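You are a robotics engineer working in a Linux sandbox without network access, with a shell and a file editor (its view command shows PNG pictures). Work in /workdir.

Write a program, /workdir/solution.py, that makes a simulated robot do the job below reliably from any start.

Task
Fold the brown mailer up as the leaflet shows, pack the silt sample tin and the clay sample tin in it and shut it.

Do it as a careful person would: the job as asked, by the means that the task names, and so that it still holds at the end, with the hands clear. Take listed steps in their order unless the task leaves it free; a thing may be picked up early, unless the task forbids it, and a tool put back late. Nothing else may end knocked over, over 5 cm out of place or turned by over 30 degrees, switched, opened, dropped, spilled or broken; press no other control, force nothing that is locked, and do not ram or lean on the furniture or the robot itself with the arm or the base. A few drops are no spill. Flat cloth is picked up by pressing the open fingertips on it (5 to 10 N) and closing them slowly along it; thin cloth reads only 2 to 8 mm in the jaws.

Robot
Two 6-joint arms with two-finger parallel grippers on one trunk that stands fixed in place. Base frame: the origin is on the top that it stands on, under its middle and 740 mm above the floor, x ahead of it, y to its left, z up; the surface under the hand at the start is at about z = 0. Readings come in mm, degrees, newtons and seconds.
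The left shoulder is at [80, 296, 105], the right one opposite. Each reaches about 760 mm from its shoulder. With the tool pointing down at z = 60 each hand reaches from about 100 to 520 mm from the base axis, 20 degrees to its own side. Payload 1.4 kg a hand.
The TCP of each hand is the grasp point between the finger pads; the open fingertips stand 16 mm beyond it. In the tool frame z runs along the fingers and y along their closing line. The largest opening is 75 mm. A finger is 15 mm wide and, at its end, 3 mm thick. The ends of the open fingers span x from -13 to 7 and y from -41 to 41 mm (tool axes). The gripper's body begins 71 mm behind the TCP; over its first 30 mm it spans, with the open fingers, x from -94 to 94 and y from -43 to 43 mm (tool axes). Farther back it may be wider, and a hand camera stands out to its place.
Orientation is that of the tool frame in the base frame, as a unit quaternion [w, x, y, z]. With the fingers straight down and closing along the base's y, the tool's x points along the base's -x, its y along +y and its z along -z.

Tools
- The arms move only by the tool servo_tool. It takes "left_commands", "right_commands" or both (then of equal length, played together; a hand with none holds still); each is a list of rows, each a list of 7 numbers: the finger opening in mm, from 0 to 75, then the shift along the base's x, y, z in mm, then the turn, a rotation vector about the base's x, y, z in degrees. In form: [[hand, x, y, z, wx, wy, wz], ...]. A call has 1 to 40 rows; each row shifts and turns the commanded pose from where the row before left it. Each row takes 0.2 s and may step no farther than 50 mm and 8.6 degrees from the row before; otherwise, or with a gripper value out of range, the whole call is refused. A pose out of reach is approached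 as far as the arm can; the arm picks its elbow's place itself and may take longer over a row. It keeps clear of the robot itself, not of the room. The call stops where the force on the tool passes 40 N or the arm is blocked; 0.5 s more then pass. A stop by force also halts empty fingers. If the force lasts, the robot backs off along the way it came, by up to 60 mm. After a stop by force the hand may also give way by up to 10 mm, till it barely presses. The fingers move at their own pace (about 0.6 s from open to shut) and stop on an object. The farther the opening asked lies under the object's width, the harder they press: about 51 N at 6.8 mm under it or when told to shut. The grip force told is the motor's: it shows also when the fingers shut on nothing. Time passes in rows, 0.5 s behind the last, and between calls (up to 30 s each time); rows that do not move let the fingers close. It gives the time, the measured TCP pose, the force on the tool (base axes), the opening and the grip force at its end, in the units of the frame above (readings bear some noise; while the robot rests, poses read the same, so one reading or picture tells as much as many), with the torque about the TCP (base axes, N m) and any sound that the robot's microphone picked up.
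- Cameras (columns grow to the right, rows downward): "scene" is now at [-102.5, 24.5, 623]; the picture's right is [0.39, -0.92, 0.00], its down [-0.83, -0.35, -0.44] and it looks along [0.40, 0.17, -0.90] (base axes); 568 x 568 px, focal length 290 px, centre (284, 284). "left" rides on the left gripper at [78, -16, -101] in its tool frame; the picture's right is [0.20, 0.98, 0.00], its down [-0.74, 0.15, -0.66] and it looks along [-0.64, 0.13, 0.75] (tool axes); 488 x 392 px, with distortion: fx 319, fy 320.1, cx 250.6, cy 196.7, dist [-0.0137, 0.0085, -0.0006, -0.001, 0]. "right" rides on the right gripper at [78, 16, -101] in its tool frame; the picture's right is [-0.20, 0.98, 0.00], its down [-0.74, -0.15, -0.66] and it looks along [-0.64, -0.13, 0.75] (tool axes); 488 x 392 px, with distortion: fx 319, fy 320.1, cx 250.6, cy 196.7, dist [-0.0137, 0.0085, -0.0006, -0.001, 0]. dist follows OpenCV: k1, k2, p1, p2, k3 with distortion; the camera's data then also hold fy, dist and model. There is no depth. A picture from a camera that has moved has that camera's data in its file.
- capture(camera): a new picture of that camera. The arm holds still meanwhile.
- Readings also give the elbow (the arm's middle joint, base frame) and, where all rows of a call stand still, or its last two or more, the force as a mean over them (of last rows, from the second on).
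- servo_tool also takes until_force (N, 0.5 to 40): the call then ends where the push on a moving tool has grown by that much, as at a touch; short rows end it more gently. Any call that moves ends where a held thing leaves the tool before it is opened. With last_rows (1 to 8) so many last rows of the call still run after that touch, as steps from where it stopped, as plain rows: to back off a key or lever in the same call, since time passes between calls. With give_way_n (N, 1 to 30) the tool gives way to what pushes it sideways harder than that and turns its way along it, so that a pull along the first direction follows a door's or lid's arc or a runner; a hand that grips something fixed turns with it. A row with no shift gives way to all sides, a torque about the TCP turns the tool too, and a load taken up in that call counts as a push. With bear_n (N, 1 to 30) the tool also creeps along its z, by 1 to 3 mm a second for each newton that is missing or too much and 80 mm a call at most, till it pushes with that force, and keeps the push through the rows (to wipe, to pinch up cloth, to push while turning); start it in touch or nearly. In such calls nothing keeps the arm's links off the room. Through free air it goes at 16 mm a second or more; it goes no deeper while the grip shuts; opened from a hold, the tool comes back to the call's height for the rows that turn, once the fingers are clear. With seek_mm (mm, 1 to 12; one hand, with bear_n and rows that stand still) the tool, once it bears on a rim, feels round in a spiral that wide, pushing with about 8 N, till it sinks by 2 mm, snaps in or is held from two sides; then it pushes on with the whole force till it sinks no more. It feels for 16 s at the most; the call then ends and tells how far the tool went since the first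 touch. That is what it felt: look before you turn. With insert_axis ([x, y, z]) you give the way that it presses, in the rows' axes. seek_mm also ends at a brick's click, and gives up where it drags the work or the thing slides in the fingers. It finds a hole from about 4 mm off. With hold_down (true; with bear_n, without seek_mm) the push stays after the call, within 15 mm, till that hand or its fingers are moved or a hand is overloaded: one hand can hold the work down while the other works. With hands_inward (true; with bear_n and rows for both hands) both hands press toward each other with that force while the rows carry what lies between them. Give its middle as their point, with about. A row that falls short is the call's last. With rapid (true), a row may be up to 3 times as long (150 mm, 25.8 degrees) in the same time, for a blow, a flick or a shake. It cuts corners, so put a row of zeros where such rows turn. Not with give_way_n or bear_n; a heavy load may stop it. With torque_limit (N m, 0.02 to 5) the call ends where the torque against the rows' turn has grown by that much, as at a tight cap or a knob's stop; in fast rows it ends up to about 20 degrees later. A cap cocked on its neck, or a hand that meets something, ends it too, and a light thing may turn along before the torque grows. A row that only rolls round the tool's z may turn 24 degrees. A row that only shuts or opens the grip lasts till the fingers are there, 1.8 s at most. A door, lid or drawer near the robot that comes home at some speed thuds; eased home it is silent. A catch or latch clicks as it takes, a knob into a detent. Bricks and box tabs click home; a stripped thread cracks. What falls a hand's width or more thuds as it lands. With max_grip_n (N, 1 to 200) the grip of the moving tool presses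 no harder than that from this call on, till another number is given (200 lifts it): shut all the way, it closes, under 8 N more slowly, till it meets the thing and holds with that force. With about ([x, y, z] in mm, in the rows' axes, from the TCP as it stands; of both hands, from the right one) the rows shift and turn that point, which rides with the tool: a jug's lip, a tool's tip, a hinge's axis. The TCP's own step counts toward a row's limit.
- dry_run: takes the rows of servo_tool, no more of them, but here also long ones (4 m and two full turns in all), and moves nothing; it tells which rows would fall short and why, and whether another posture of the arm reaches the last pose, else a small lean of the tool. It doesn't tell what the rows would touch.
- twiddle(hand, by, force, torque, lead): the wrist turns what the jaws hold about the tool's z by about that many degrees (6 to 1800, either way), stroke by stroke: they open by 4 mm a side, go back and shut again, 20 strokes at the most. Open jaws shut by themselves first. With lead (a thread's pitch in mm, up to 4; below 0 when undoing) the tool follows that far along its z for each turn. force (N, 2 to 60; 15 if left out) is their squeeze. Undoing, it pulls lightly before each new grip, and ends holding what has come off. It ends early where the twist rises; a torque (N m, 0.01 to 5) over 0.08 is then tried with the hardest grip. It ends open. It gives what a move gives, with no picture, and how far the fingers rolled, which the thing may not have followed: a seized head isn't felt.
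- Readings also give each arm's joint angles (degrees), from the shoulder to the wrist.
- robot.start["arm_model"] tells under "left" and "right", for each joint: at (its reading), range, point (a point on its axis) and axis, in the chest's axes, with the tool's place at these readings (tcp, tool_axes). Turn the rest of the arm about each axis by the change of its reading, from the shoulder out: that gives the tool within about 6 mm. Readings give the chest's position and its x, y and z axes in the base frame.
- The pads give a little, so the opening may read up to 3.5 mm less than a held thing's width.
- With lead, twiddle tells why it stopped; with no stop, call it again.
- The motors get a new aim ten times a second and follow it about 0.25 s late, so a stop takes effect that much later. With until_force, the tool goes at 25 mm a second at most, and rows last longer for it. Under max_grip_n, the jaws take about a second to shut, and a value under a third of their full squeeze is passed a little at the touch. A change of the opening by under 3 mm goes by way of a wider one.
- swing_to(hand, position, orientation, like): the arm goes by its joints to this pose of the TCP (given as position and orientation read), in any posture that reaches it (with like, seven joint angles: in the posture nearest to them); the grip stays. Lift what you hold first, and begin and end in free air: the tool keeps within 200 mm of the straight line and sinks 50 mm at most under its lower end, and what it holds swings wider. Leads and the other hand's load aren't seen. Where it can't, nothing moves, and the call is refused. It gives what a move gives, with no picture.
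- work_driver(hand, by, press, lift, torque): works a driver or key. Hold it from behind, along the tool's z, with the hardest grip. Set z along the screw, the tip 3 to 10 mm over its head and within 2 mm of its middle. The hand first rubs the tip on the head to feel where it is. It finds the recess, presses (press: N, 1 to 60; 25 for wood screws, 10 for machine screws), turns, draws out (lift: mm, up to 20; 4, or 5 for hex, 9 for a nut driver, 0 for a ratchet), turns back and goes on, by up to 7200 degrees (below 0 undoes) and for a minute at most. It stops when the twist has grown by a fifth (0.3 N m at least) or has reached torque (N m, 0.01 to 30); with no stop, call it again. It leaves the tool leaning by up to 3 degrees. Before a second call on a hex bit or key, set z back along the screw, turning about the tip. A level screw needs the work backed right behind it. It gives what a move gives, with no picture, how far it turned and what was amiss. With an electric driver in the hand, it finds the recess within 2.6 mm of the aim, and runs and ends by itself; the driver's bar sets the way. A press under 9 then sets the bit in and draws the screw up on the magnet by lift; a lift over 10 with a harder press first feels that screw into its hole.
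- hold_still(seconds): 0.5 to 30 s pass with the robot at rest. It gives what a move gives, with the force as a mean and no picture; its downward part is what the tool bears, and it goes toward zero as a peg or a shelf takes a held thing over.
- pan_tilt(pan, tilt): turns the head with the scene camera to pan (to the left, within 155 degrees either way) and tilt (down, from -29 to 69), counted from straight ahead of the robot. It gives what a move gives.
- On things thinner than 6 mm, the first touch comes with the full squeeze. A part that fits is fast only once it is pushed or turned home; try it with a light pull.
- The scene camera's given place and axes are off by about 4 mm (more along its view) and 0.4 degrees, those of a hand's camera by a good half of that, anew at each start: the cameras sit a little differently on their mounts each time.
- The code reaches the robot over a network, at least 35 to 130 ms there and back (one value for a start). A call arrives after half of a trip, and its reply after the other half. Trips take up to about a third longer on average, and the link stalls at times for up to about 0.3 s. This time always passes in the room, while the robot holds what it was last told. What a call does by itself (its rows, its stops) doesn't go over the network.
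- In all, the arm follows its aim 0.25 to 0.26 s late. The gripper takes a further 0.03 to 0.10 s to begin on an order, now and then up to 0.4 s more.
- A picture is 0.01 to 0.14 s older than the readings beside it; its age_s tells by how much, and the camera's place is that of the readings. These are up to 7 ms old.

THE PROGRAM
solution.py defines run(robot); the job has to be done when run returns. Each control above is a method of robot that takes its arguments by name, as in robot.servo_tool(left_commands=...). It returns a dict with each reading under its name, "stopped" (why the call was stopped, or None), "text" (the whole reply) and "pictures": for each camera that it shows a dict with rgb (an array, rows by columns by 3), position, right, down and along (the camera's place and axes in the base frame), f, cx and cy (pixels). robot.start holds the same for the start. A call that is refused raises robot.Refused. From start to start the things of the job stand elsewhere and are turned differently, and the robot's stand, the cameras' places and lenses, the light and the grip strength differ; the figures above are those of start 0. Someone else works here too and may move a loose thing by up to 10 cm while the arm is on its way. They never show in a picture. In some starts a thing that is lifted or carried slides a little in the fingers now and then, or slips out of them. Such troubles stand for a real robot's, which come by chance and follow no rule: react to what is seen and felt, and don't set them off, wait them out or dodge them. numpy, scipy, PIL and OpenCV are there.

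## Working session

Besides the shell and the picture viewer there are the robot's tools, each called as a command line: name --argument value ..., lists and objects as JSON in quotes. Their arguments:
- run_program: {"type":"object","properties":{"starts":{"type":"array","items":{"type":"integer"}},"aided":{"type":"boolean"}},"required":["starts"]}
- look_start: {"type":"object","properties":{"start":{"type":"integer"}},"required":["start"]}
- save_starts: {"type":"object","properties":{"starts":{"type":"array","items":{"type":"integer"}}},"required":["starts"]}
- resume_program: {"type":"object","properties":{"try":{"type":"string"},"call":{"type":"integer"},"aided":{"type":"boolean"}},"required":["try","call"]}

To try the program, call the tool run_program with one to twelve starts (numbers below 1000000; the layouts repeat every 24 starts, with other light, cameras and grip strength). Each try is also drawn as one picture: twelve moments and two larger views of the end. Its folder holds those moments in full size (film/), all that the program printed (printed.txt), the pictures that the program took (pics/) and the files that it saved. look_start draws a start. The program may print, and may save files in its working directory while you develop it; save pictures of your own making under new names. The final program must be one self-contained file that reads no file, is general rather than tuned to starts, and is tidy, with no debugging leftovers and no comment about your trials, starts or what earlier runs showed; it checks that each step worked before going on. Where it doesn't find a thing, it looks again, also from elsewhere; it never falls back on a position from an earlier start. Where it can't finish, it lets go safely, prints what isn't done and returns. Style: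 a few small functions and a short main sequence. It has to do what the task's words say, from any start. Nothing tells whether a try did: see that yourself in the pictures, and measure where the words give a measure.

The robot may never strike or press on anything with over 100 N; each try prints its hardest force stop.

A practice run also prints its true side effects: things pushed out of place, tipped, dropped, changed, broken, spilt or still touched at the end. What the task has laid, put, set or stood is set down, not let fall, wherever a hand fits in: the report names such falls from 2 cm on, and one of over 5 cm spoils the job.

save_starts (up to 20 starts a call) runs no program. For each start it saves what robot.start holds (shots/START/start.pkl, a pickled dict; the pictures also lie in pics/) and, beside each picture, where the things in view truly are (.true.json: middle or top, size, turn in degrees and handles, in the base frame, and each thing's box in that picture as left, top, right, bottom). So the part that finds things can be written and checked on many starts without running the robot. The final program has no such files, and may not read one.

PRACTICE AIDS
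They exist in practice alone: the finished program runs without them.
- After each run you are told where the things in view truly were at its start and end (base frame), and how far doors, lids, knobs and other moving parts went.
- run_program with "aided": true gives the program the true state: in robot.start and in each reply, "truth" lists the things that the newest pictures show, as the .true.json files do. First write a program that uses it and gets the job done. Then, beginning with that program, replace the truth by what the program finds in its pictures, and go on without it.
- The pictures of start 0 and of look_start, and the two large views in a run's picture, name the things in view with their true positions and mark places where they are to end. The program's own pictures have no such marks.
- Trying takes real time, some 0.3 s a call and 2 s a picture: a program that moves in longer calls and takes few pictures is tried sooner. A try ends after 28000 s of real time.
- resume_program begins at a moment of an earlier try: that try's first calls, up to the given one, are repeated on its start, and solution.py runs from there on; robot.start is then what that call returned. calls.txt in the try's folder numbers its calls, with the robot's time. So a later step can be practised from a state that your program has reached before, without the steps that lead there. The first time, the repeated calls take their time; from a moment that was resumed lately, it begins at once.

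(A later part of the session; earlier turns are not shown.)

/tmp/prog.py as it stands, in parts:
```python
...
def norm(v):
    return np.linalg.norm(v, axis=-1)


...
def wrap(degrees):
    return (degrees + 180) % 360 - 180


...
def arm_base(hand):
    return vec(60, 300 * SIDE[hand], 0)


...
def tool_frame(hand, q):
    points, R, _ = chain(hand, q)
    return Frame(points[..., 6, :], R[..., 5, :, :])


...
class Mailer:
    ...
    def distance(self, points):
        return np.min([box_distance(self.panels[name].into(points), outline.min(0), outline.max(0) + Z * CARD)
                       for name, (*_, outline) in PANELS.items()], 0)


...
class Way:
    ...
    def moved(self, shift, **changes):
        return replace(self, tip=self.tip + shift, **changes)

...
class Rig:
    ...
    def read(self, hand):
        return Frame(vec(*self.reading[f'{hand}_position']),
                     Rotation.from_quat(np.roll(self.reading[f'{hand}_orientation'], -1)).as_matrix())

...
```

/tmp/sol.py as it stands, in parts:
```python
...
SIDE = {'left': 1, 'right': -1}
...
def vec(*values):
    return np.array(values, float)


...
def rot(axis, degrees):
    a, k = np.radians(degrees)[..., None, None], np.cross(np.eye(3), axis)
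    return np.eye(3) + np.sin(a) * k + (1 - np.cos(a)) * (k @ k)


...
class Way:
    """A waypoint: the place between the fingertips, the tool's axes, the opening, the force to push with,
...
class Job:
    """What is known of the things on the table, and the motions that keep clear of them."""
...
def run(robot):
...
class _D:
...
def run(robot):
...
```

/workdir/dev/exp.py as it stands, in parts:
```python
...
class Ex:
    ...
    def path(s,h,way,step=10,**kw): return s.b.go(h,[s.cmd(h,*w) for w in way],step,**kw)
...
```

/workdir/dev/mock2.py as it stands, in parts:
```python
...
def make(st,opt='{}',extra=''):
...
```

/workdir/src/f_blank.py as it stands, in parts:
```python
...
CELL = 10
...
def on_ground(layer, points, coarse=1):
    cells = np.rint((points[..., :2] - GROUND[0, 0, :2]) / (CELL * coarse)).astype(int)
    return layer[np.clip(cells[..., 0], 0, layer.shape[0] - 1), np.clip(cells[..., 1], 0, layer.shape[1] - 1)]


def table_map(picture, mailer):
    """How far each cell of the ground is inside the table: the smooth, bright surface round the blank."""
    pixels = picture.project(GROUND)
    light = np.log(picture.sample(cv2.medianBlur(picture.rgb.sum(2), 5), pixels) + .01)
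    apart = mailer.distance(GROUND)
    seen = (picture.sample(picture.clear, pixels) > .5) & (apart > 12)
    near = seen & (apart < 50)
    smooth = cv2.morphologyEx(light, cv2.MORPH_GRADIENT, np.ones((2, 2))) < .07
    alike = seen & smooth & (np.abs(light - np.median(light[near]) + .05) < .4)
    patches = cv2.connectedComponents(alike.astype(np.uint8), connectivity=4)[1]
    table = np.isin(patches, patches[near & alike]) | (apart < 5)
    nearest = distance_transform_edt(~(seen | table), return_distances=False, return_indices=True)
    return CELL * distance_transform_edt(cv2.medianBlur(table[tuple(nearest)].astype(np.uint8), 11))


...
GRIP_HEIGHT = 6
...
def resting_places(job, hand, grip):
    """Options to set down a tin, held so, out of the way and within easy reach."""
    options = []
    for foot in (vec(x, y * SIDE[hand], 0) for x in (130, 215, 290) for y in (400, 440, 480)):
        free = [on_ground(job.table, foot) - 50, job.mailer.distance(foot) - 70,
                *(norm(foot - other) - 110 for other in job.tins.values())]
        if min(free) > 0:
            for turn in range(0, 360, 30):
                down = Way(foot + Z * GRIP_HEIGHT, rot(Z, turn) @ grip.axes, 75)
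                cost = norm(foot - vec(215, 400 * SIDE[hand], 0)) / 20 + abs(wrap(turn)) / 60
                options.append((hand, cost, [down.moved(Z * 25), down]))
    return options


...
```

```bash
cd /workdir; cat src/g_*.py src/h_*.py
```

```text
# ---------------------------------------------------------------- strokes, for the right hand in the mailer's frame

def spoke(out, angle):
    """The direction from a crease along a panel that lay towards the bearing out and is now folded up by the angle."""
    return heading(out) * np.cos(np.radians(angle)) + Z * np.sin(np.radians(angle))


def behind_lid(u, radius, angle, off=4):
    """A place just outside the back wall and lid when they stand at the angle."""
    return vec(u, 54, 1.5) + spoke(90, angle) * radius + spoke(90, angle - 90) * off


def prise_ways(crease, out, length, roll, squeeze, tilt, end):
    """From the table the fingertips press into a panel's edge and rise, so that friction takes the edge along."""
    def at(angle, sink, push):
        return Way(crease + spoke(out, angle) * length + heading(out) * 2.5 - Z * sink, aim(out, 1 - tilt * angle, roll),
                   0, push, 2, .2)
    return [at(0, 0, (0, 0, 0)).moved(heading(out) * 7), at(0, 2, -squeeze * heading(out))] + [
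        at(t, .5, 3 * spoke(out, t + 90) - squeeze * spoke(out, t)) for t in (8, 14, *range(20, end + 1, 5))]


def lid_lift_ways():
    """Lifts the lid and back wall by the rear edge of the raised wing, and holds them past upright."""
    def axes(t):
        return rot(Y, np.interp(t, [0, 45], [12, 25])) @ aim(80, np.interp(t, [0, 45], [8, 0]), 180)

    def edge(t, radius, drop):
        return vec(98, 54, -drop) + spoke(90, t) * radius + spoke(90, t + 90) * 7

    def inwards(t):
        return -.4 * X - .915 * spoke(90, t)
    ways = [Way(edge(0, 159, 7), axes(0)), Way(edge(0, 146, 6), axes(0), 0, 5 * inwards(0), 3, .2)]
    ways += [Way(edge(t, 140, drop) + Y * 5, axes(t), 0, push * inwards(t) + 1.3 * spoke(90, t + 90) + Z * 2 * (t < 60), 4, .2)
             for t, push, drop in ((8, 4, 6), (18, 4, 6), (30, 3.6, 6), (42, 2.4, 6), (55, 1.2, 7), (70, 0, 11), (85, 0, 18))]
    return ways + [Way(behind_lid(93, 118, 100, 2), axes(100), 0, 2 * spoke(90, 190), stay=10)] + [
        Way(behind_lid(*place), axes(100), step=10) for place in ((98, 122, 80), (98, 125, 65), (145, 125, 65))]


def front_ways(start):
    """Gets under the front wall, which stands at the start angle, takes it over and presses it down inside."""
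    crease, length, low = vec(-25, -54, 0), 54.5, 54.5 * np.sin(np.radians(start))

    def axes(t):
        return aim(-90, np.interp(t, [start, 110], [5, 30]), 90)

    def under(t, drop):
        lean = np.interp(t, [start, 110], [5, 30])
        return crease + spoke(-90, t) * length - Z * (drop - 1) - Y * (2.6 + drop * np.tan(np.radians(10 - lean)))

    def behind(t, radius):
        return crease + Z * 1.5 + spoke(-90, t) * radius + spoke(-90, t - 90) * 3.7
    ways = [Way(crease + vec(0, -length - 12, 1), axes(0)), Way(under(start, low), axes(start), 0, Y * 8.4, 3, .2)]
    ways += [Way(under(t, drop), axes(t), 0, 3 * spoke(-90, t + 90) - push * spoke(-90, t), 3, .2)
             for t, drop, push in (((start + 50) / 2, low, 12), (50, max(low, 12), 9.6), (70, 16, 3.6))]
    ways += [Way(behind(t, 38), axes(t), 0, push * spoke(-90, t + 90), 4, .2) for t, push in ((95, 4), (120, 5), (140, 8))]
    upright = aim(-90, 15, 90)
    ways += [Way(behind(115, 44), upright, step=4), Way(behind(125, 44), upright, step=4)]
    ways += [Way(behind(t, 44), upright, 0, push * spoke(-90, t + 90), 2, stay)
             for t, push, stay in ((135, 4, .2), (140, 8, .2), (145, 14, .2), (150, 20, .2), (152, 26, 15))]
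    return ways + [Way(behind(t, radius), upright) for t, radius in ((140, 48), (120, 48), (100, 48), (90, 75))]


def back_ways(start):
    """Takes the lid from the start angle far over the base, so that the back wall springs back to upright."""
    def axes(t):
        return rot(Y, np.interp(t, [90, 130], [25, 18])) @ aim(85, np.interp(t, [46, 100], [3, 5]), 180)

    def under(t, off):
        return behind_lid(76, 148, t, 0) + vec(0, off, -14)
    ways = [Way(under(start, 25) + (45, 0, 20), axes(0)), Way(under(start, 20), axes(0), step=12)]
    ways += [Way(under(t, 5), axes(t), 0, push * spoke(90, t + 90)) for t, push in ((start, 0), (65, 1.5), (85, 2.5))
             if t >= start]
    ways += [Way(behind_lid(u, radius, t), axes(t), 0, push * spoke(90, t + 90))
             for t, radius, u, push in ((100, 126, 71, 2.5), (120, 100, 61, 3), (128, 70, 56, 3), (131, 46, 56, 4))]
    ways += [Way(behind_lid(56, 46, 148), axes(148), 0, 9 * spoke(90, 238), 2, 12)]
    ways += [Way(behind_lid(u, radius, t, 5), axes(t), step=8)
             for t, radius, u in ((135, 50, 56), (122, 100, 66), (102, 126, 76), (78, 135, 79))]
    return ways + [Way(behind_lid(145, 135, 78), axes(72), step=15)]


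def nudge_ways():
    """Brings a back wall that leans outwards upright."""
    axes, clear = aim(0, 35, -120), behind_lid(150, 45, 70, 12) + Z * 20
    return [Way(clear, axes), Way(behind_lid(103, 45, 70, 10), axes, step=12), Way(behind_lid(78, 45, 70, 8), axes, step=12),
            *(Way(behind_lid(78, 45, t, 5), axes, 0, 2 * spoke(90, t + 90), 4, .6) for t in (85, 94)),
            Way(behind_lid(78, 45, 75, 10), axes), Way(clear, axes, step=15)]


def ear_ways(wall, angles, height, first, last, stay):
    """Pushes an ear through the angles; the hand turns from the first (azimuth, lean, roll) to the last."""
    def at(t, off=4.5, push=0, **more):
        ear = Mailer({wall: 87, f'right {wall} ear': t}).panels[f'right {wall} ear']
        axes = aim(*(np.interp(t, [angles[0], angles[-1]], ends) for ends in zip(first, last)))
        return Way(ear.out(vec(123, (54 + height) * (1 if wall == 'back' else -1), 1.5 - off)), axes, 0, ear.R @ Z * push,
                   **more)
    rest = angles[-1] * .57
    return [at(angles[0], 20).moved((20, 0, 25)), at(angles[0], 14, step=12),
            *(at(t, push=2, step=5) for t in angles[:-1]), at(angles[-1], push=3, step=5, stay=stay),
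            at((angles[-1] + rest) / 2, step=8), at(rest - 14, step=8), at(rest - 14, step=15).moved((25, 0, 30))]


BACK_EAR_OVER = ear_ways('back', (-28, 10, 50, 95), 22, (14, 37, -91), (-2, 53, -107), 1.4)
BACK_EAR_HOME = ear_ways('back', (45, 90, 125, 158), 27, (-36, 38, 58), (-25, 39, 82), 10)
FRONT_EAR_HOME = ear_ways('front', (-28, 20, 70, 115, 147), 34, (-5, 18, 108), (13, 49, 5), 10)


def pinched_turn(path, stay_at, stay):
    """Pinches a panel at the first of the path's places and axes, takes it along the path and lets it go."""
    ways = [Way(*place, stay=stay * (k == stay_at)) for k, place in enumerate(path)]
    first, last = ways[0], ways[-1]
    return [first.moved(first.axes[:, 2] * -58, gap=44), replace(first, gap=44, step=12), replace(first, stay=.8),
            *ways[1:], replace(last, gap=24, stay=.4), last.moved(last.axes[:, 2] * -58, gap=24, step=12)]


def wing_back_ways():
    """Flattens the wing that was prised up, as it would be in the side wall's way."""
    return pinched_turn([(vec(77, 54, 118) + heading(-t) * 20, aim(-t, 45, 0)) for t in (22, 3, -16, -35, -19, -3)], 3, 5)


def flap_ways():
    def at(t):
        return vec(54, 54, 56.4) + rot(X, -t / 10.8) @ Z * 104.7 + rot(X, t) @ Z * 24, rot(X, t) @ aim(0, 90, 0)
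    return pinched_turn([at(t) for t in (*np.linspace(0, 108, 6), 65)], 5, 7)


def wing_ways():
    """One finger sweeps the wing round to the inside of the lid; then the jaws shut on both."""
    axes = aim(0, 80, 0)

    def sweep(u, v, gap, push=(0, 0), **more):
        return Way(vec(u, v + gap / 2 + 1.5, 106), axes, gap, (*push, 0), **more)

    def squeeze(u, gap, **more):
        return Way(vec(u, 56 - gap / 2, 106), axes, gap, **more)
    return [sweep(150, 84, 54).moved(Z * 15), sweep(106, 84, 54, step=12),
            *(sweep(*place) for place in ((108, 50, 54, (0, -1.5)), (108, 34, 54, (0, -2.5)), (101, 21, 54, (-1, -2)),
                                          (89, 15, 54, (-2, -1)), (74, 19, 54, (-2, 0)), (63, 25, 42, (-2, 1)),
                                          (56, 30, 33, (-1, 1)))),
            squeeze(51, 24, push=-X, stay=.4), squeeze(49, 12, stay=8), squeeze(70, 36, step=8),
            squeeze(125, 44, step=8).moved(Z * 15)]


def front_grip(u, lean):
    """The jaws shut on the upright front wall."""
    return Way(vec(u, -54, 28), aim(0, lean, 0))


def tumble_ways(grip):
    """Rolls the mailer, held by the front wall, onto its side wall and back, which breaks that crease."""
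    crease = vec(88.3, 0, 0)
    return [Way(crease + rot(Y, t) @ (grip.tip - crease), rot(Y, t) @ grip.axes, 0, -5 * Z, 8, 5 * (t == 62))
            for t in (*np.linspace(0, 62, 10)[1:], *np.linspace(62, 0, 8)[1:])]


def side_ways():
    """The inner finger lifts the side wall; the jaws straddle it, fold its lining down inside and squeeze the tabs home."""
    def lifting(u, z, side, lean, gap, push, step=6):
        axes = rot(Y, side) @ aim(-90, lean, 0)
        return Way(vec(u, -6, z) + axes[:, 1] * np.sign(axes[0, 1]) * gap / 2, axes, gap, push, step)

    def astride(u, v, z, gap, push=0, step=4, stay=0):
        return Way(vec(u, v, z), aim(-90, 38, 0), gap, -push * Z, step, stay)
    return [lifting(215, 50, 30, 15, 0, 0 * X), lifting(195, 28, 30, 15, 0, 0 * X, 12), lifting(170, 36, 30, 15, 0, 0 * X),
            lifting(152, 55, 30, 26.5, 0, -X), lifting(130, 68, 30, 38, 0, -2 * X), lifting(110, 76, 22.5, 38, 14, -2 * X),
            lifting(92, 82, 15, 38, 28, -2 * X), lifting(74, 82, 7.5, 38, 42, -2 * X), lifting(63, 72, 0, 38, 42, -2 * X - Z),
            astride(84, -6, 52, 42, 3, stay=.4), astride(82, -6, 36, 42, 3), astride(78, 0, 22, 40, 1),
            astride(76, 0, 11, 38, stay=.4),
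            *(astride(u, 0, z, gap, step=10, stay=.8) for u, z, gap in ((78, 11, 27), (80, 14, 21), (82, 17, 15), (84, 22, 9))),
            astride(84, 0, 10, 9, step=2, stay=.4), astride(84, 0, 14, 0, stay=1), astride(84, 0, 14, 30, stay=.8),
            astride(84, -26, 75, 30, step=12)]


def shut_ways():
    """One finger lies on the lid and the other keeps the flap folded under until it is behind the front wall."""
    def down(angle):
        return rot(X, angle) @ -Z

    def ridge(lid):
        return vec(0, 54, 56.4) - 104.7 * down(lid)

    def axes(tilt, lid):
        return rot(X, tilt) @ aim(0, np.interp(lid, [20, 73], [40, 8]), 0)

    def fork(lid, flap, tilt, gap=None, push=2.5):
        pad = ridge(lid) + 26 * down(lid + flap - 180) + 1.5 * down(lid + flap - 270)
        gap = gap or (1.5 - (pad - ridge(lid)) @ down(lid + 90)) / (down(tilt + 90) @ down(lid + 90))
        return Way(pad + down(tilt + 90) * gap / 2, axes(tilt, lid), gap, -push * Z)

    def press(lid, tilt, gap, push, stay=0):
        return Way(ridge(lid) + 24 * down(lid) + 1.5 * down(lid + 90) - down(tilt + 90) * gap / 2, axes(tilt, lid), gap,
                   -push * down(lid + 90), stay=stay)
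    return [Way(vec(10, 54, 205), axes(0, 0), 50), fork(0, 66, 0, 50, 0), fork(8, 90, 0, 45, 3), fork(15, 112, 0, 36, 4),
            fork(22, 130, 0), fork(35, 135, 10), fork(50, 135, 25), fork(62, 135, 35), replace(fork(73, 135, 42), stay=.6),
            press(73, 38, 45, 2), press(76, 28, 60, 2, .6), press(83, 20, 60, 3), press(90, 15, 60, 8, 10),
            press(90, 15, 60, 0).moved(Z * 8), press(90, 15, 60, 0).moved(Z * 70, step=12)]


# ---------------------------------------------------------------- the steps

def expect(job, angles):
    job.mailer = job.mailer.but(angles)


def play_stroke(job, hand, ways):
    job.approach(hand, ways[0])
    job.stroke(hand, ways[1:])


def pin_down(job, tip, axes, push):
    """The left hand presses the blank on the table."""
    pin = Way(tip, axes, 0, push).of('left')
    job.approach('left', pin.moved(Z * 45, push=(0, 0, 0)))
    job.rig.pin('left', *job.placed('left', [pin]))


def prise(job, ways):
    """Gives the shift with which the fingertips met the table."""
    job.approach('right', ways[0].moved(Z * 45))
    shift = job.rig.land('right', *job.placed('right', ways[:1]))
    job.stroke('right', ways[1:], shift)
    return shift


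def lift_lid(job):
    """Brings the back wall halfway up, with the lid."""
    for _ in range(4):
        lay_blank(job)
        pin_down(job, vec(-28, 165, 3), aim(-150, 28, -90), (5, 2, -22))
        ways = prise_ways(vec(77, 168, 0), 0, 43, -90, 10, .35, 50)
        shift = prise(job, ways)
        job.stroke('right', [replace(ways[-1], push=(0, 0, 0), step=8).moved(X * 10), ways[0].moved(Z * 55, step=15)])
        job.lift('left')
        expect(job, {'right wing': 20})
        pin_down(job, vec(-25, -2, 3), aim(210, 19, -32), (0, 2, -18))
        ways = lid_lift_ways()
        job.approach('right', ways[0].moved(Z * 45))
        job.stroke('right', [ways[0].moved(Z * 10, step=15), *ways], shift * Z)
        job.lift('left')
        job.park('right')
        expect(job, {'back': 45, 'right wing': 26})
        job.look(back=range(0, 80, 5))
        if job.mailer['back'] > 25:
            return
        expect(job, {'back': 0})
    raise Trouble('the lid does not come up')


def slide_forward(job, x=193):
    """Pushes on the foot of the back wall until there is room to work in front of the blank."""
    for _ in range(3):
        if abs(job.mailer['x'] - x) < 15 or job.mailer['x'] > x:
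            return
        axes = aim(210, 15, -30)
        job.approach('left', Way(vec(8, 15, 45), axes).of('left'))
        far = 56 + x - job.mailer['x']
        job.stroke('left', [Way(vec(8, v, z), axes, step=step).of('left')
                            for v, z, step in ((20, 9, 12), (far, 9, 8), (far - 27, 9, 15), (far - 37, 45, 15))])
        moved = job.mailer.frame.out(Y * (far - 56))
        expect(job, {'x': moved[0], 'y': moved[1]})
        job.look()


def raise_front(job):
    for _ in range(4):
        slide_forward(job)
        pin_down(job, vec(-41, 28, 3), aim(135, 25, 60), (0, -5, -24))
        ways = prise_ways(vec(-25, -54, 0), -90, 54.5, 90, 17, .15, 40)
        shift = prise(job, ways)
        job.stroke('right', [replace(ways[-1], push=(0, 0, 0), step=8).moved((0, -16, 8)), ways[0].moved((0, -4, 25))])
        job.look()
        job.stroke('right', front_ways(11), shift * Z)
        job.lift('left', 75)
        job.park(*SIDE)
        expect(job, {'front': 91, 'left front ear': -25, 'right front ear': -25})
        job.look(front=range(0, 111, 10))
        if job.mailer['front'] > 70:
            return
        expect(job, {'left front ear': 0, 'right front ear': 0})
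    raise Trouble('the front wall does not come up')


def take_hold(job, hand, u, lean):
    """Grips the front wall."""
    grip = front_grip(u, lean)
    for _ in range(3):
        off = 6 if job.mailer['back'] > 70 else 0
        above = grip.moved((22 * np.tan(np.radians(lean)), -off, 55), gap=56)
        job.approach(hand, above)
        job.stroke(hand, [grip.moved(-off * Y, gap=56, step=12), grip.moved(-Y, stay=1)])
        if 1 < job.rig.opening(hand) < 7:
            return grip
        job.let_go(hand, 56)
        job.park(hand)
    raise Trouble('the front wall is not felt in the fingers')


def carry(job, hand, grip, goal, push):
    """Slides the gripped mailer to the goal (x, y, yaw) and holds it down there."""
    expect(job, dict(zip(('x', 'y', 'yaw'), goal)))
    job.stroke(hand, [grip.moved(Z * 2, step=12), replace(grip, push=-push * Z)])
    job.look()


def pose_for(hand, x, y, yaw):
    return (x, y, yaw) if hand == 'right' else (x, -y, -180 - yaw)


def release(job, holder):
    job.park(OTHER[holder])
    job.let_go(holder)
    job.park(holder)


def raise_back(job):
    for _ in range(3):
        carry(job, 'right', take_hold(job, 'right', 25, 0), (162, 10, -90), 5)
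        release(job, 'right')
        pin_down(job, vec(-155, 10, 3), aim(180, 20, 90), (0, 2, -24))
        play_stroke(job, 'right', back_ways(min(job.mailer['back'], 80)))
        job.lift('left', 75)
        job.park(*SIDE)
        expect(job, {'back': 90, 'left back ear': -21, 'right back ear': -21})
        job.look(back=range(30, 111, 5))
        if job.mailer['back'] > 80:
            return
    raise Trouble('the back wall does not stay up')


def fold_ears(job, hand):
    holder = OTHER[hand]
    carry(job, holder, take_hold(job, holder, 40, 30), pose_for(hand, 168, 15, -90), 12)
    for ways, angles in ((BACK_EAR_OVER, {f'{hand} back ear': 50}), (BACK_EAR_HOME, {f'{hand} back ear': 92}),
                         (FRONT_EAR_HOME, {f'{hand} front ear': 90})):
        play_stroke(job, hand, ways)
        expect(job, angles)
    job.look(back=range(60, 101, 4))
    if job.mailer['back'] < 84:
        play_stroke(job, hand, nudge_ways())
        expect(job, {'back': 88})
    if job.mailer[f'{hand} wing'] > 10:
        play_stroke(job, hand, wing_back_ways())
        expect(job, {f'{hand} wing': -3})
    release(job, holder)


def lock_side(job, hand):
    holder = OTHER[hand]
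    grip = take_hold(job, hand, 25, 0)
    carry(job, hand, grip, pose_for(hand, 225, 0, -62), 5)
    job.stroke(hand, tumble_ways(grip))
    job.let_go(hand)
    expect(job, {f'{hand} wall': 32})
    ways = side_ways()
    job.approach(hand, ways[0])
    job.stroke(holder, [replace(take_hold(job, holder, 40, 30), push=-15 * Z)])
    clicks = job.rig.clicks
    play_stroke(job, hand, ways)
    expect(job, {f'{hand} wall': 90, f'{hand} rim': 81, f'{hand} lining': 99})
    release(job, holder)
    if job.rig.clicks < clicks + 2:
        raise Trouble(f'the {hand} side wall is not heard to lock')


def pack_tin(job, colour, hand, u):
    """Sets the tin down in the mailer, at u as the right hand would."""
    for _ in range(4):
        if not pick_up(job, colour, [hand], ()):
            set_aside(job, colour)
            continue
        entry, down = Way(vec(190, -10, 78), aim(0, 0, 0)), Way(vec(u, -3, GRIP_HEIGHT + CARD), aim(0, 0, 0))
        job.approach(hand, entry)
        if job.rig.opening(hand) > 35:
            job.stroke(hand, [down.moved(Z * 69, step=20), down.moved(Z * 11, step=20), replace(down, step=4, stay=.4)])
            held = job.rig.opening(hand) > 35
            job.stroke(hand, [replace(down, gap=56, stay=.8), down.moved(Z * 76, gap=56, step=20),
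                              replace(entry, gap=56, step=25)])
            if held:
                return job.park(hand)
        job.park(hand)
    raise Trouble(f'the {TINS[colour]} sample tin is not packed')


def pack_tins(job):
    for colour, hand in zip(sorted(TINS, key=lambda c: -job.tins[c][1]), SIDE):
        pack_tin(job, colour, hand, -28)


def fold_lid(job, hand):
    holder = OTHER[hand]
    carry(job, holder, take_hold(job, holder, 40, 30), pose_for(hand, 215, 45, -86), 12)
    if hand == 'right':
        play_stroke(job, hand, flap_ways())
        expect(job, {'flap': 66})
    play_stroke(job, hand, wing_ways())
    expect(job, {f'{hand} wing': 96})
    release(job, holder)


def shut_lid(job):
    play_stroke(job, 'right', shut_ways())
    expect(job, {'lid': 90, 'flap': 90})
    job.park('right')
    job.look(lid=range(0, 91, 10))
    if job.mailer['lid'] < 85:
        raise Trouble('the lid does not stay shut')


STEPS = (('finding the blank', survey), ('learning the arms', learn_errors), ('moving the tins aside', clear_table),
         ('laying the blank ready', lay_blank), ('learning the arms there', learn_errors),
         ('lifting the lid', lift_lid), ('raising the front wall', raise_front), ('raising the back wall', raise_back),
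         ('folding the right ears', fold_ears, 'right'), ('folding the left ears', fold_ears, 'left'),
         ('locking the right side', lock_side, 'right'), ('locking the left side', lock_side, 'left'),
         ('packing the tins', pack_tins),
         ('folding the flap and right wing', fold_lid, 'right'), ('folding the left wing', fold_lid, 'left'),
         ('shutting the lid', shut_lid))


def give_up(job):
    for hand in SIDE:
        with suppress(Trouble, job.rig.robot.Refused):
            job.let_go(hand, 60)
    for hand in SIDE:
        with suppress(Trouble, job.rig.robot.Refused):
            job.park(hand)


def run(robot):
    job = Job(robot)
    for number, (_, step, *arguments) in enumerate(STEPS):
        try:
            step(job, *arguments)
        except (Trouble, robot.Refused) as trouble:
            give_up(job)
            print(f'Stopped because {trouble}. Not done:', ', '.join(name for name, *_ in STEPS[number:]))
            return
    print('The mailer is folded, packed and shut.')
```

```bash
cd /workdir/dev; cat build.py tail.py mock2.py s3.py
```

```text
import glob,sys,types
def source(upto='z'): return ''.join(open(f).read() for f in sorted(glob.glob('/workdir/src/?_*.py')) if f.split('/')[-1][0]<=upto)
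def load(upto='z'):
    open('/tmp/prog.py','w').write(source(upto)); sys.path.insert(0,'/tmp'); import prog; return prog
def dev(opt='{}',extra=''):
    head="import os\nfor _v in ('OMP_NUM_THREADS','OPENBLAS_NUM_THREADS'): os.environ[_v]='1'\n"
    return head+source()+'\n'+extra+f'\n_OPT = {opt}\n'+open('/workdir/dev/tail.py').read()
if __name__=='__main__':
    # build.py final | build.py "dict(stop=5)" [extra file]
    a=sys.argv[1] if len(sys.argv)>1 else '{}'
    open('/workdir/solution.py','w').write(source() if a=='final' else dev(a,open(sys.argv[2]).read() if len(sys.argv)>2 else ''))


# ================================================================ development only
import pickle as _pk, time as _time, traceback as _tb, os as _os, sys as _sys
np.set_printoptions(precision=1, suppress=True, linewidth=220)
_NAMES = {'front wall': 'front', 'back wall': 'back', 'lid': 'lid', 'tuck flap': 'flap'}
for _h in SIDE:
    _NAMES.update({f'{_h} front ear': f'{_h} front ear', f'{_h} back ear': f'{_h} back ear', f'{_h} lid wing': f'{_h} wing',
                   f'{_h} outer wall': f'{_h} wall', f'{_h} wall top': f'{_h} rim', f'{_h} inner wall': f'{_h} lining'})
_SHORT = {n: (n[0] + ''.join(w[:1] if i < len(n.split()) - 2 else w[:2] for i, w in enumerate(n.split()[1:])) if ' ' in n else n) for n in _NAMES.values()}


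class _D:
    n = 0; log = []; truth = {}; job = None; lines = []; states = {}; pics = 0


def _say(*a):
    _D.lines.append(' '.join(str(x) for x in (_D.n, *a)))


def _angles():
    t = _D.truth
    o = [f"{_SHORT[v]}={t[k]['now']:.0f}" for k, v in _NAMES.items() if k in t and abs(t[k]['now']) > 1.5]
    m = t.get('brown mailer')
    return ' '.join(o) + (f" @{m['centre'][0]:.0f},{m['centre'][1]:.0f},{m['yaw']:.0f}" + (f" tilt{m['tilt']}" if m['tilt'] > 1 else '') if m else '')


def _where():
    return '<'.join(f.name for f in _tb.extract_stack()[::-1] if f.name[0] not in '_<' and f.name not in ('call', 'play', 'follow', 'run'))[:70]


def _note(name, r):
    t = r.get('truth', [])
    for x in t.get('things', []) if isinstance(t, dict) else t:
        _D.truth[x['name'].replace('brown mailer ', '')] = x
    j = _D.job
    _D.log.append(dict(n=_D.n, name=name, where=_where(), known=dict(_D.truth), stopped=r.get('stopped'),
                       cams={c: {a: b for a, b in p.items() if a != 'rgb'} for c, p in r.get('pictures', {}).items()},
                       state={k: v for k, v in j.rig.reading.items() if k[:4] in ('left', 'righ', 'cloc')},
                       sent={h: (f.p, f.R) for h, f in j.rig.sent.items()}, errors=dict(j.rig.errors),
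                       mailer=j.mailer and dict(j.mailer.state), leaflet=j.leaflet and (j.leaflet.p, j.leaflet.R), tins=dict(j.tins)))
    odd = [l[:170] for l in r.get('text', '').split('\n') if l and name in ('servo_tool', 'swing_to', 'hold_still') and not l.startswith(('left_', 'right_', 'clock', 'chest', 'head', 'left joints allow', 'right joints allow', 'stops so far'))]
    if odd: _say('   !', _where(), odd)


_call = Rig.call
def _dcall(self, name, **kw):
    r = _call(self, name, **kw); _D.n += 1; _note(name, r); return r
Rig.call = _dcall


def _wrap(owner, name, after):
    f = getattr(owner, name) if isinstance(owner, type) else owner[name]
    def _g(*a, **k):
        r = f(*a, **k); after(r, *a, **k); return r
    setattr(owner, name, _g) if isinstance(owner, type) else owner.__setitem__(name, _g)


def _loc(h):
    j = _D.job; f = j.mailer.frame
    return f"{h[0]} {f.into(j.rig.here(h).tip)} F{j.rig.force(h) @ f.R} g{j.rig.opening(h)}"


def _looked(share, job, **k):
    m, t = job.mailer, _D.truth.get('brown mailer')
    e = f"err {vec(m['x'] - t['centre'][0], m['y'] - t['centre'][1], wrap(m['yaw'] - t['yaw']))}" if t else f"{vec(m['x'], m['y'], m['yaw'])}"
    _say('  look', f'{share:.2f}', e, f"back {m['back']:.0f}" if m['back'] else '', {n: m[n.replace('_', ' ')] for n in k if n != 'back'} or '', _where()[:40])
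_wrap(Job, 'look', _looked)
_wrap(Job, 'stroke', lambda r, job, h, *a: _say(' stroke', _where()[:30], _loc(h), _angles()))
_wrap(Rig, 'land', lambda r, rig, h, w: _say('  land', h[0], r))
_wrap(Rig, 'pin', lambda r, rig, h, w: _say('  pin', _loc(h)))
_wrap(globals(), 'push_blank', lambda r, job, p: _say(' push', r, p, PUSH_PATH[p, 0, :2], f'len {norm(PUSH_PATH[p, -1] - PUSH_PATH[p, 1]):.0f} turn {PUSH_TURN[p, -1]:.0f}', _angles()))
_wrap(globals(), 'find_tin', lambda r, pic, c: _say('  tin', c, r, _D.truth.get(TINS[c] + ' sample tin', {}).get('centre'), _where()[:30]))
_wrap(globals(), 'pick_up', lambda r, job, c, *a: _say(' pick_up', c, r and (r[0], job.rig.opening(r[0]))))
_wrap(globals(), 'calibrate', lambda r, s, l: _say(' calibrate', len(s), *[(h, r[0][h]) for h in r[0]]))
if _OPT.get('trace'):
    _follow = Rig.follow
    def _dfollow(self, hand, ways, **k):
        if len(ways) < 4 or k: return _follow(self, hand, ways, **k)
        for w in ways:
            _follow(self, hand, [w]); _say('    way', _D.job.mailer.frame.into(w.tip), _loc(hand), _angles())
        return True
    Rig.follow = _dfollow


def _dump(job):
    r = job.rig
    return dict(n=_D.n, truth=dict(_D.truth), errors=r.errors, sent={h: (f.p, f.R) for h, f in r.sent.items()}, gap=dict(r.gap), astray=set(r.astray),
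                lenses={h: (p.K, p.clear.shape) for h, p in r.lenses.items()}, mounts={h: (f.p, f.R) for h, f in r.mounts.items()},
                mailer=job.mailer and dict(job.mailer.state), leaflet=job.leaflet and (job.leaflet.p, job.leaflet.R), table=None if job.table is None else job.table.astype(np.int16),
                tins=dict(job.tins), reading={k: v for k, v in r.reading.items() if k[:4] in ('left', 'righ', 'cloc')},
                sightings=[(s.camera, s.picture.K, (s.camera_read.p, s.camera_read.R), s.tool_read and (s.tool_read.p, s.tool_read.R), vars(s.edges), s.lie) for s in job.sightings],
                lies=[dict(m.state) for m in job.lies], more={k: v for k, v in vars(job).items() if isinstance(v, (int, float, tuple))})


def _lens(K, shape=(392, 488)):
    p = object.__new__(Picture); p.K = K; p.clear = np.ones(shape, np.float32); return p


def _restore(robot, d):
    job = object.__new__(Job); r = job.rig = object.__new__(Rig)
    r.robot, r.reading, r.errors, r.gap, r.astray, r.clicks = robot, d['reading'], d['errors'], d['gap'], d['astray'], 0
    r.sent = {h: Frame(*f) for h, f in d['sent'].items()}; r.mounts = {h: Frame(*f) for h, f in d['mounts'].items()}
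    r.lenses = {h: _lens(*v) for h, v in d['lenses'].items()}
    job.mailer = d['mailer'] and Mailer(d['mailer']); job.leaflet = d['leaflet'] and Frame(*d['leaflet']); job.table, job.tins = d['table'], d['tins']
    job.sightings = [Sighting(c, _lens(K), Frame(*a), b and Frame(*b), Edges(**e), l) for c, K, a, b, e, l in d['sightings']]
    job.lies = [Mailer(m) for m in d['lies']]; job.random = np.random.default_rng(1); vars(job).update(d['more'])
    _D.n, _D.truth = d['n'], d['truth']
    return job


def run(robot):
    first = 0
    if _OPT.get('resume'):
        name, first = _OPT['resume']; job = _restore(robot, _pk.load(open(f'/workdir/runs/{name}/states.pkl', 'rb'))[first])
    else:
        job = Job(robot)
    _D.job = job; _note('start', robot.start); steps = _OPT.get('steps', lambda s: s)(list(STEPS))
    try:
        for number, (name, step, *arguments) in list(enumerate(steps))[first:_OPT.get('stop')]:
            _D.states[number] = _dump(job); t0 = _time.process_time()
            _say(f'== {number} {name}')
            step(job, *arguments)
            _say(f"== done {number} clock {job.rig.reading['clock']:.0f} cpu {_time.process_time() - t0:.0f}", _angles())
        _D.states[number + 1] = _dump(job); print('ALL OK', job.rig.reading['clock'], _angles())
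    except Exception as e:
        where = [f'{f.name}:{f.lineno}' for f in _tb.extract_tb(e.__traceback__)][1:]
        _say('FAILED', repr(e), where); print('FAILED', number, repr(e)[:200], where, _angles())
        if not _OPT.get('mock'): job.rig.call('capture', camera='scene')
    finally:
        open('trace.txt', 'w').write('\n'.join(_D.lines) + '\n'); _pk.dump(_D.log, open('log.pkl', 'wb')); _pk.dump(_D.states, open('states.pkl', 'wb'))
"""mock: a perfect robot; look() and calibration do nothing; the first picture is the start's"""
import sys,os,pickle,json,time; sys.path.insert(0,'/workdir/dev'); os.environ['OMP_NUM_THREADS']=os.environ['OPENBLAS_NUM_THREADS']='1'
import build
def make(st,opt='{}',extra=''):
    G={'__name__':'sol'}; import types; M=types.ModuleType('sol'); sys.modules['sol']=M; G=M.__dict__
    src=build.dev(opt,extra); open('/tmp/sol.py','w').write(src); exec(compile(src,'/tmp/sol.py','exec'),G); G['_OPT']['mock']=1; np=G['np']; S=M
    start=pickle.load(open(f'/workdir/shots/{st}/start.pkl','rb')); T={t['name']:t for t in json.load(open(f'/workdir/shots/{st}/pics/000_scene.true.json'))['things']}
    class Mock:
        class Refused(Exception): pass
        def __init__(s):
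            s.start=start; s.t=0; s.g={h:75 for h in S.SIDE}; s.pics=0; s.worst={}
            s.f={h:S.Frame(S.vec(*start[h+'_position']),S.Rotation.from_quat(np.roll(start[h+'_orientation'],-1)).as_matrix()) for h in S.SIDE}
        def reply(s):
            r=dict(text='',stopped=None,clock=s.t)
            for h,f in s.f.items():
                r[h+'_position']=f.p; r[h+'_orientation']=np.roll(S.Rotation.from_matrix(f.R).as_quat(),1); r[h+'_joint angles']=[0]*7
                r[h+'_finger_gap']=s.g[h] if s.g[h]>0 else 45 if any(k in S._where() for k in('pick_up','aside','pack')) or s.tin(h) else 2.3
            return r
        def tin(s,h): return False
        def servo_tool(s,**kw):
            rows={h:kw[h+'_commands'] for h in S.SIDE if h+'_commands' in kw}; job=S._D.job
            for h,v in rows.items():
                Q=[]
                for r in np.array(v):
                    assert S.norm(r[1:4])<=50 and S.norm(r[4:])<=8.6 and 0<=r[0]<=75,r; f=s.f[h]; s.f[h]=f=S.Frame(f.p+r[1:4],S.from_rotvec(r[4:])@f.R); s.g[h]=r[0]; Q.append(S.posture(h,f.p,f.R))
                Q=np.array(Q); g=job.gaps(h,Q,s.g[h])[1]; w=S._where()
                if 'swing' not in w: g[:,S.IS_FINGER,2:4]=99; g[:,:,2]=99; g[:,S.IS_FINGER,5]=99
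                m=np.r_[g.min((0,1)),S.spare(Q).min()]; bad={k:round(x) for k,x,l in zip(('self','other','card','table','leaf','tin','joint'),m,(3,6,3,3,10,3,3)) if x<l}
                if bad: S._say('  MOCK',h,w[:50],bad)
            s.t+=.6+.2*len(v); return s.reply()
        def hold_still(s,seconds): s.t+=seconds; return s.reply()
        def capture(s,camera): return dict(text='',pictures={camera:start['pictures'][camera]})
        def __getattr__(s,n): return lambda **kw:s.reply()
    mock=Mock()
    def look(job,**k): mock.pics+=1; return 1
    S.Job.look=look
    def survey(job):
        first=job.rig.picture('scene',data=start['pictures']['scene'])[0]; job.leaflet=S.find_leaflet(first)
        t=T['brown mailer']; job.mailer=S.Mailer(dict(x=t['centre'][0],y=t['centre'][1],yaw=t['yaw'])); job.table=S.table_map(first,job.mailer)
        for c,n in S.TINS.items(): job.tins[c]=S.vec(*T[n+' sample tin']['centre'][:2],0)
        job.park(*S.SIDE)
    def learn(job):
        for h in S.SIDE:
            for q in S.spread_views(job,h,7): job.rig.swing(h,job.route(h,q,job.rig.gap[h]),job.rig.gap[h]); mock.pics+=1
            job.park(h)
    S.STEPS=tuple((n,{'survey':survey,'learn_errors':learn}.get(f.__name__,f),*a) for n,f,*a in S.STEPS)
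    S.find_tin=lambda p,c:(S._D.job.tins[c],True); S.Job.picture=lambda j,c:None
    S.Rig.land=lambda r,h,w:(r.follow(h,[w]),np.zeros(3))[1]; S.Rig.pin=lambda r,h,w:r.follow(h,[w])
    S.Rig.clicks=property(lambda r:S._D.n*2,lambda r,v:None)
    return S,mock
if __name__=='__main__':
    os.makedirs(f'/tmp/w{os.getpid()}',exist_ok=True); os.chdir(f'/tmp/w{os.getpid()}')
    for st in sys.argv[2:]:
        S,mock=make(int(st),sys.argv[1]); t0=time.time(); print('#',st,end=' '); S.run(mock); print('   pics',mock.pics,'cpu',round(time.time()-t0),'pushes',sum(' push ' in l for l in S._D.lines))
        os.rename('trace.txt',f'/tmp/trace{st}.txt')
from off import *
ims=[]
for st in range(24):
    s=pickle.load(open(f'/workdir/shots/{st}/start.pkl','rb'))
    class Rb: start=s
    rig=Rig(Rb); pic=rig.picture('scene',data=s['pictures']['scene'])[0]; T={t['name']:t for t in json.load(open(f'/workdir/shots/{st}/pics/000_scene.true.json'))['things']}
    leaf=find_leaflet(pic); pic=rig.picture('scene',leaf,data=s['pictures']['scene'])[0]
    t=T['brown mailer']; m=Mailer(dict(x=t['centre'][0],y=t['centre'][1],yaw=t['yaw'])); tb=table_map(pic,m); px=pic.project(GROUND)
    im=np.dstack([pic.sample(pic.rgb[...,k],px) for k in range(3)]); im=np.clip(im*200,0,255).astype(np.uint8); im[tb<=0,0]=200; ims.append(im[::-1,::-1])
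sheet(ims,6,k=1.6)
```

```bash
cd /workdir; python3 - <<'E'
import re
p='src/f_blank.py'; s=open(p).read()
s=s.replace("""    return CELL * distance_transform_edt(cv2.medianBlur(table[tuple(nearest)].astype(np.uint8), 11))
""","""    table = cv2.morphologyEx(table[tuple(nearest)].astype(np.uint8), cv2.MORPH_CLOSE, np.ones((13, 13)))
    return CELL * distance_transform_edt(cv2.medianBlur(table, 11))
""")
open(p,'w').write(s)
E
cd dev; cat off.py; python3 s3.py
```

```text
import sys,pickle,json,time,glob; sys.path.insert(0,'/workdir/dev')
import build; P=build.load(); from prog import *
import cam as C, kin
np.set_printoptions(precision=1,suppress=True,linewidth=200)
def six(j): return np.delete(np.array(j,float),2)
def reading(st,h): return Frame(vec(*st[h+'_position']),kin.q2R(st[h+'_orientation']))
E0={'left':ARM_ERROR_MEAN*1.,'right':ARM_ERROR_MEAN*1.,'scene':np.zeros(6)}
def balls(r,errors=E0):
    B=[]
    for h in SIDE:
        t=true_tool(h,reading(r,h),errors[h]); B.append(np.c_[ball_centres(h,posture(h,t.p,t.R)[0],r[h+'_finger_gap']),BALL_RADIUS*1.1+4])
    return np.r_[B[0],B[1],MAST]
def picture(e,errors=E0,leaf=None):
    pic=Picture(e['c']); n=pic.camera; t=reading(e['state'],e['cam']) if e['cam']!='scene' else None
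    pic.camera=true_camera(e['cam'],n,t,errors); pic.hide(balls(e['state'],errors),leaf); return pic,n,t
def draw(pic,e=None,m=None):
    im=np.clip(pic.rgb*200,0,255).astype(np.uint8); im[pic.clear<.5]//=2
    if m:
        for s in m.solids(): cv2.polylines(im,[np.round(pic.project(s[1])*8).astype(np.int32)],True,(0,200,255),1,cv2.LINE_AA,3)
    if e:
        for p in e.pixels: cv2.circle(im,(int(p[0]+.5),int(p[1]+.5)),1,(0,255,0),-1)
    return im
def sheet(ims,c=4,f='/tmp/m.png',k=1):
    H=max(i.shape[0] for i in ims);W=max(i.shape[1] for i in ims); ims=[np.pad(i,((0,H-i.shape[0]),(0,W-i.shape[1]),(0,0))) for i in ims]
    ims+=[ims[0]*0]*(-len(ims)%c); cv2.imwrite(f,cv2.resize(np.vstack([np.hstack(ims[i:i+c]) for i in range(0,len(ims),c)]),None,fx=k,fy=k,interpolation=cv2.INTER_AREA if k<1 else cv2.INTER_CUBIC)[:,:,::-1])
NAMES={'front wall':'front','back wall':'back','lid':'lid','tuck flap':'flap'}
for h in SIDE: NAMES.update({f'{h} front ear':f'{h} front ear',f'{h} back ear':f'{h} back ear',f'{h} lid wing':f'{h} wing',f'{h} outer wall':f'{h} wall',f'{h} wall top':f'{h} rim',f'{h} inner wall':f'{h} lining'})
def true_mailer(known):
    t=known['brown mailer']; return Mailer(dict(x=t['centre'][0],y=t['centre'][1],yaw=t['yaw'],**{NAMES[k]:v['now'] for k,v in known.items() if k in NAMES}))
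```

View /tmp/m.png

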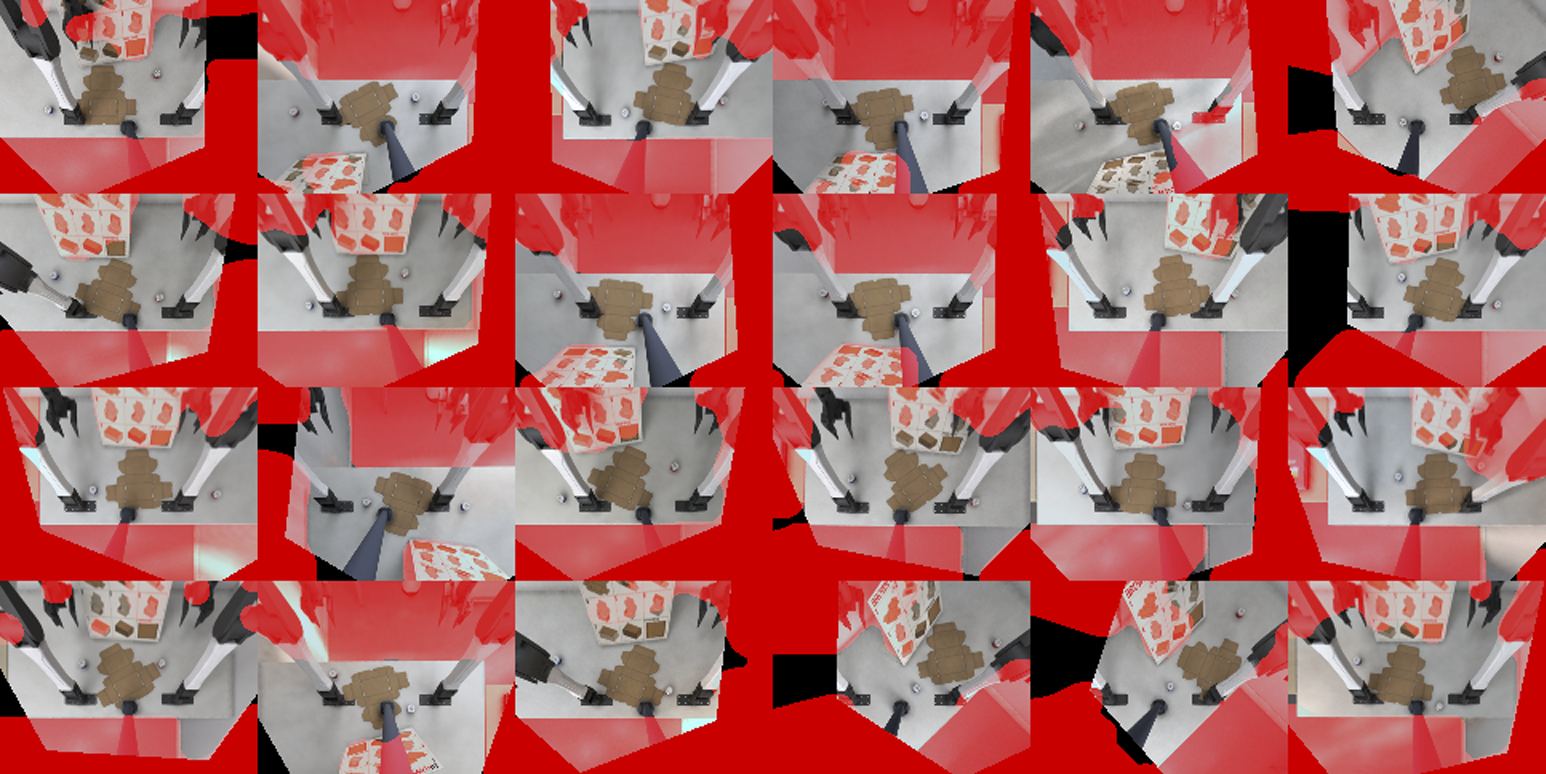

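```bash
cd /workdir; python3 - <<'E'
p='src/f_blank.py'; s=open(p).read()
s=s.replace("""        free = [on_ground(job.table, foot) - 50, job.mailer.distance(foot) - 70,
                *(norm(foot - other) - 110 for other in job.tins.values())]
        if min(free) > 0:
            for turn in range(0, 360, 30):
                down = Way(foot + Z * GRIP_HEIGHT, rot(Z, turn) @ grip.axes, 75)
                cost = norm(foot - vec(215, 400 * SIDE[hand], 0)) / 20 + abs(wrap(turn)) / 60
                options.append((hand, cost, [down.moved(Z * 25), down]))
""","""        if job.mailer.distance(foot) > 70 and all(norm(foot - other) > 110 for other in job.tins.values()):
            sure = on_ground(job.table, foot) > 50
            cost = norm(foot - vec(215, 400 * SIDE[hand], 0)) / 20 if sure else norm(foot - arm_base(hand))
            for turn in range(0, 360, 30):
                down = Way(foot + Z * GRIP_HEIGHT, rot(Z, turn) @ grip.axes, 75)
                options.append((hand, cost + abs(wrap(turn)) / 60, [down.moved(Z * 25), down]))
""")
open(p,'w').write(s)
E
cd dev; cat > /tmp/dbg.py <<'E'
import sys; sys.path.insert(0,'/workdir/dev')
import mock2, os, numpy as np
os.chdir('/tmp')
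for st in map(int,sys.argv[1:]):
    S,mock=mock2.make(st,'dict(stop=2)')
    r=S.Job.route
    def route(job,h,goal,op):
        import time; t=time.time()
        try: p=r(job,h,goal,op); ok=len(p)
        except S.Trouble: p=[goal]; ok='FAIL'
        f=S.tool_frame(h,goal)
        print(h[0],goal.round(),f.p.round(),ok,round(time.time()-t,1))
        return p
    S.Job.route=route
    S.run(mock); print([l for l in S._D.lines if 'MOCK' in l])
E
python3 /tmp/dbg.py 0 9
```

```text
l [ 12. -15.  95.  72.  90.   0.] [311. 247. 229.] 1 0.0
r [ 12. -15.  95.  72.  90.   0.] [ 311. -247.  229.] 1 0.0
l [ 28. -48. 140.  67. 100. -65.] [210. 296. 109.] 1 0.0
l [ 75.   5. 113.  75. 117. -78.] [232. 103. 112.] 1 0.0
l [ 118.  -32.  156.   54.  136. -105.] [127. 110.  86.] 1 0.0
l [-38. -29. 154.  70.  17.  70.] [237. 221. 170.] 2 0.1
l [ 24. -60. 149.  66.  46.  72.] [ 83. 129. 148.] 1 0.0
l [ 58. -14. 116.  76.  66.  90.] [ 83.  62. 160.] 1 0.0
l [ 82. -56. 148.  52.  95. 105.] [ 60. 100. 112.] 1 0.0
l [ 12. -15.  95.  72.  90.   0.] [311. 247. 229.] 1 0.0
r [49. 19. 94. 75. 47.  4.] [158.  -8. 132.] 1 0.0
r [75. 33. 72. 72. 73. 93.] [ 86. 139. 100.] 1 0.0
r [39. 30. 96. 33. 14. 98.] [273.  96. 174.] 1 0.0
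r [ 66.  -7. 136.  -6.  65.  93.] [119. 100. 145.] 1 0.0
r [ 96.  43.  69.  80. 158. -74.] [183. 135. 171.] 2 0.0
r [  67.   -0.  112.   39.  101. -102.] [282.  26. 139.] 1 0.0
r [109. -28. 149.  20. 140. -94.] [132. -29. 150.] 1 0.0
r [ 12. -15.  95.  72.  90.   0.] [ 311. -247.  229.] 1 0.0
ALL OK 55.400000000000006 
[]
l [ 12. -15.  95.  72.  90.   0.] [311. 247. 229.] 1 0.0
r [ 12. -15.  95.  72.  90.   0.] [ 311. -247.  229.] 1 0.0
l [ 52. -60. 150.  65.  43.  69.] [ -3. 138. 145.] 1 0.0
l [ 94. -23. 131.  70.  82.  95.] [-18. 122.  99.] 1 0.0
l [ 41.   1. 132.  59.  47.  74.] [116.  60.  86.] 1 0.0
l [ -3. -46. 150.  66.  41.  97.] [183. 151. 144.] 1 0.0
l [155. -29. 147.  75. 135. -66.] [ 45. 131. 120.] 2 0.1
l [ 91.  11. 112.  79. 122. -91.] [181.  61. 101.] 3 0.8
l [  73.  -60.  138.   71.  101. -110.] [174. 179. 162.] 1 0.0
l [ 12. -15.  95.  72.  90.   0.] [311. 247. 229.] 1 0.0
r [ 50.  10. 117.  22.  26.  83.] [155.  73. 173.] 1 0.0
r [63. 43. 77. 57. 21. 95.] [111. 180. 134.] 1 0.0
r [ 98.   3. 113.  26.  89. 105.] [-46. 124. 132.] 1 0.0
r [ 56. -24. 165. -16.  26. 108.] [ 39. -30. 143.] 2 0.1
r [ 98.  46.  60.  78. 143. -83.] [154. 166. 141.] 2 0.0
r [  77.    6.  100.   66.   86. -108.] [168.  33. 120.] 1 0.0
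r [  87.  -31.  154.   11.  107. -106.] [165. -16. 105.] 1 0.0
r [ 12. -15.  95.  72.  90.   0.] [ 311. -247.  229.] 1 0.0
ALL OK 61.0 
["8   MOCK left servo_tool<swing<learn {'self': -46, 'joint': -77}", "10   MOCK left servo_tool<swing<learn {'self': 3}"]
```

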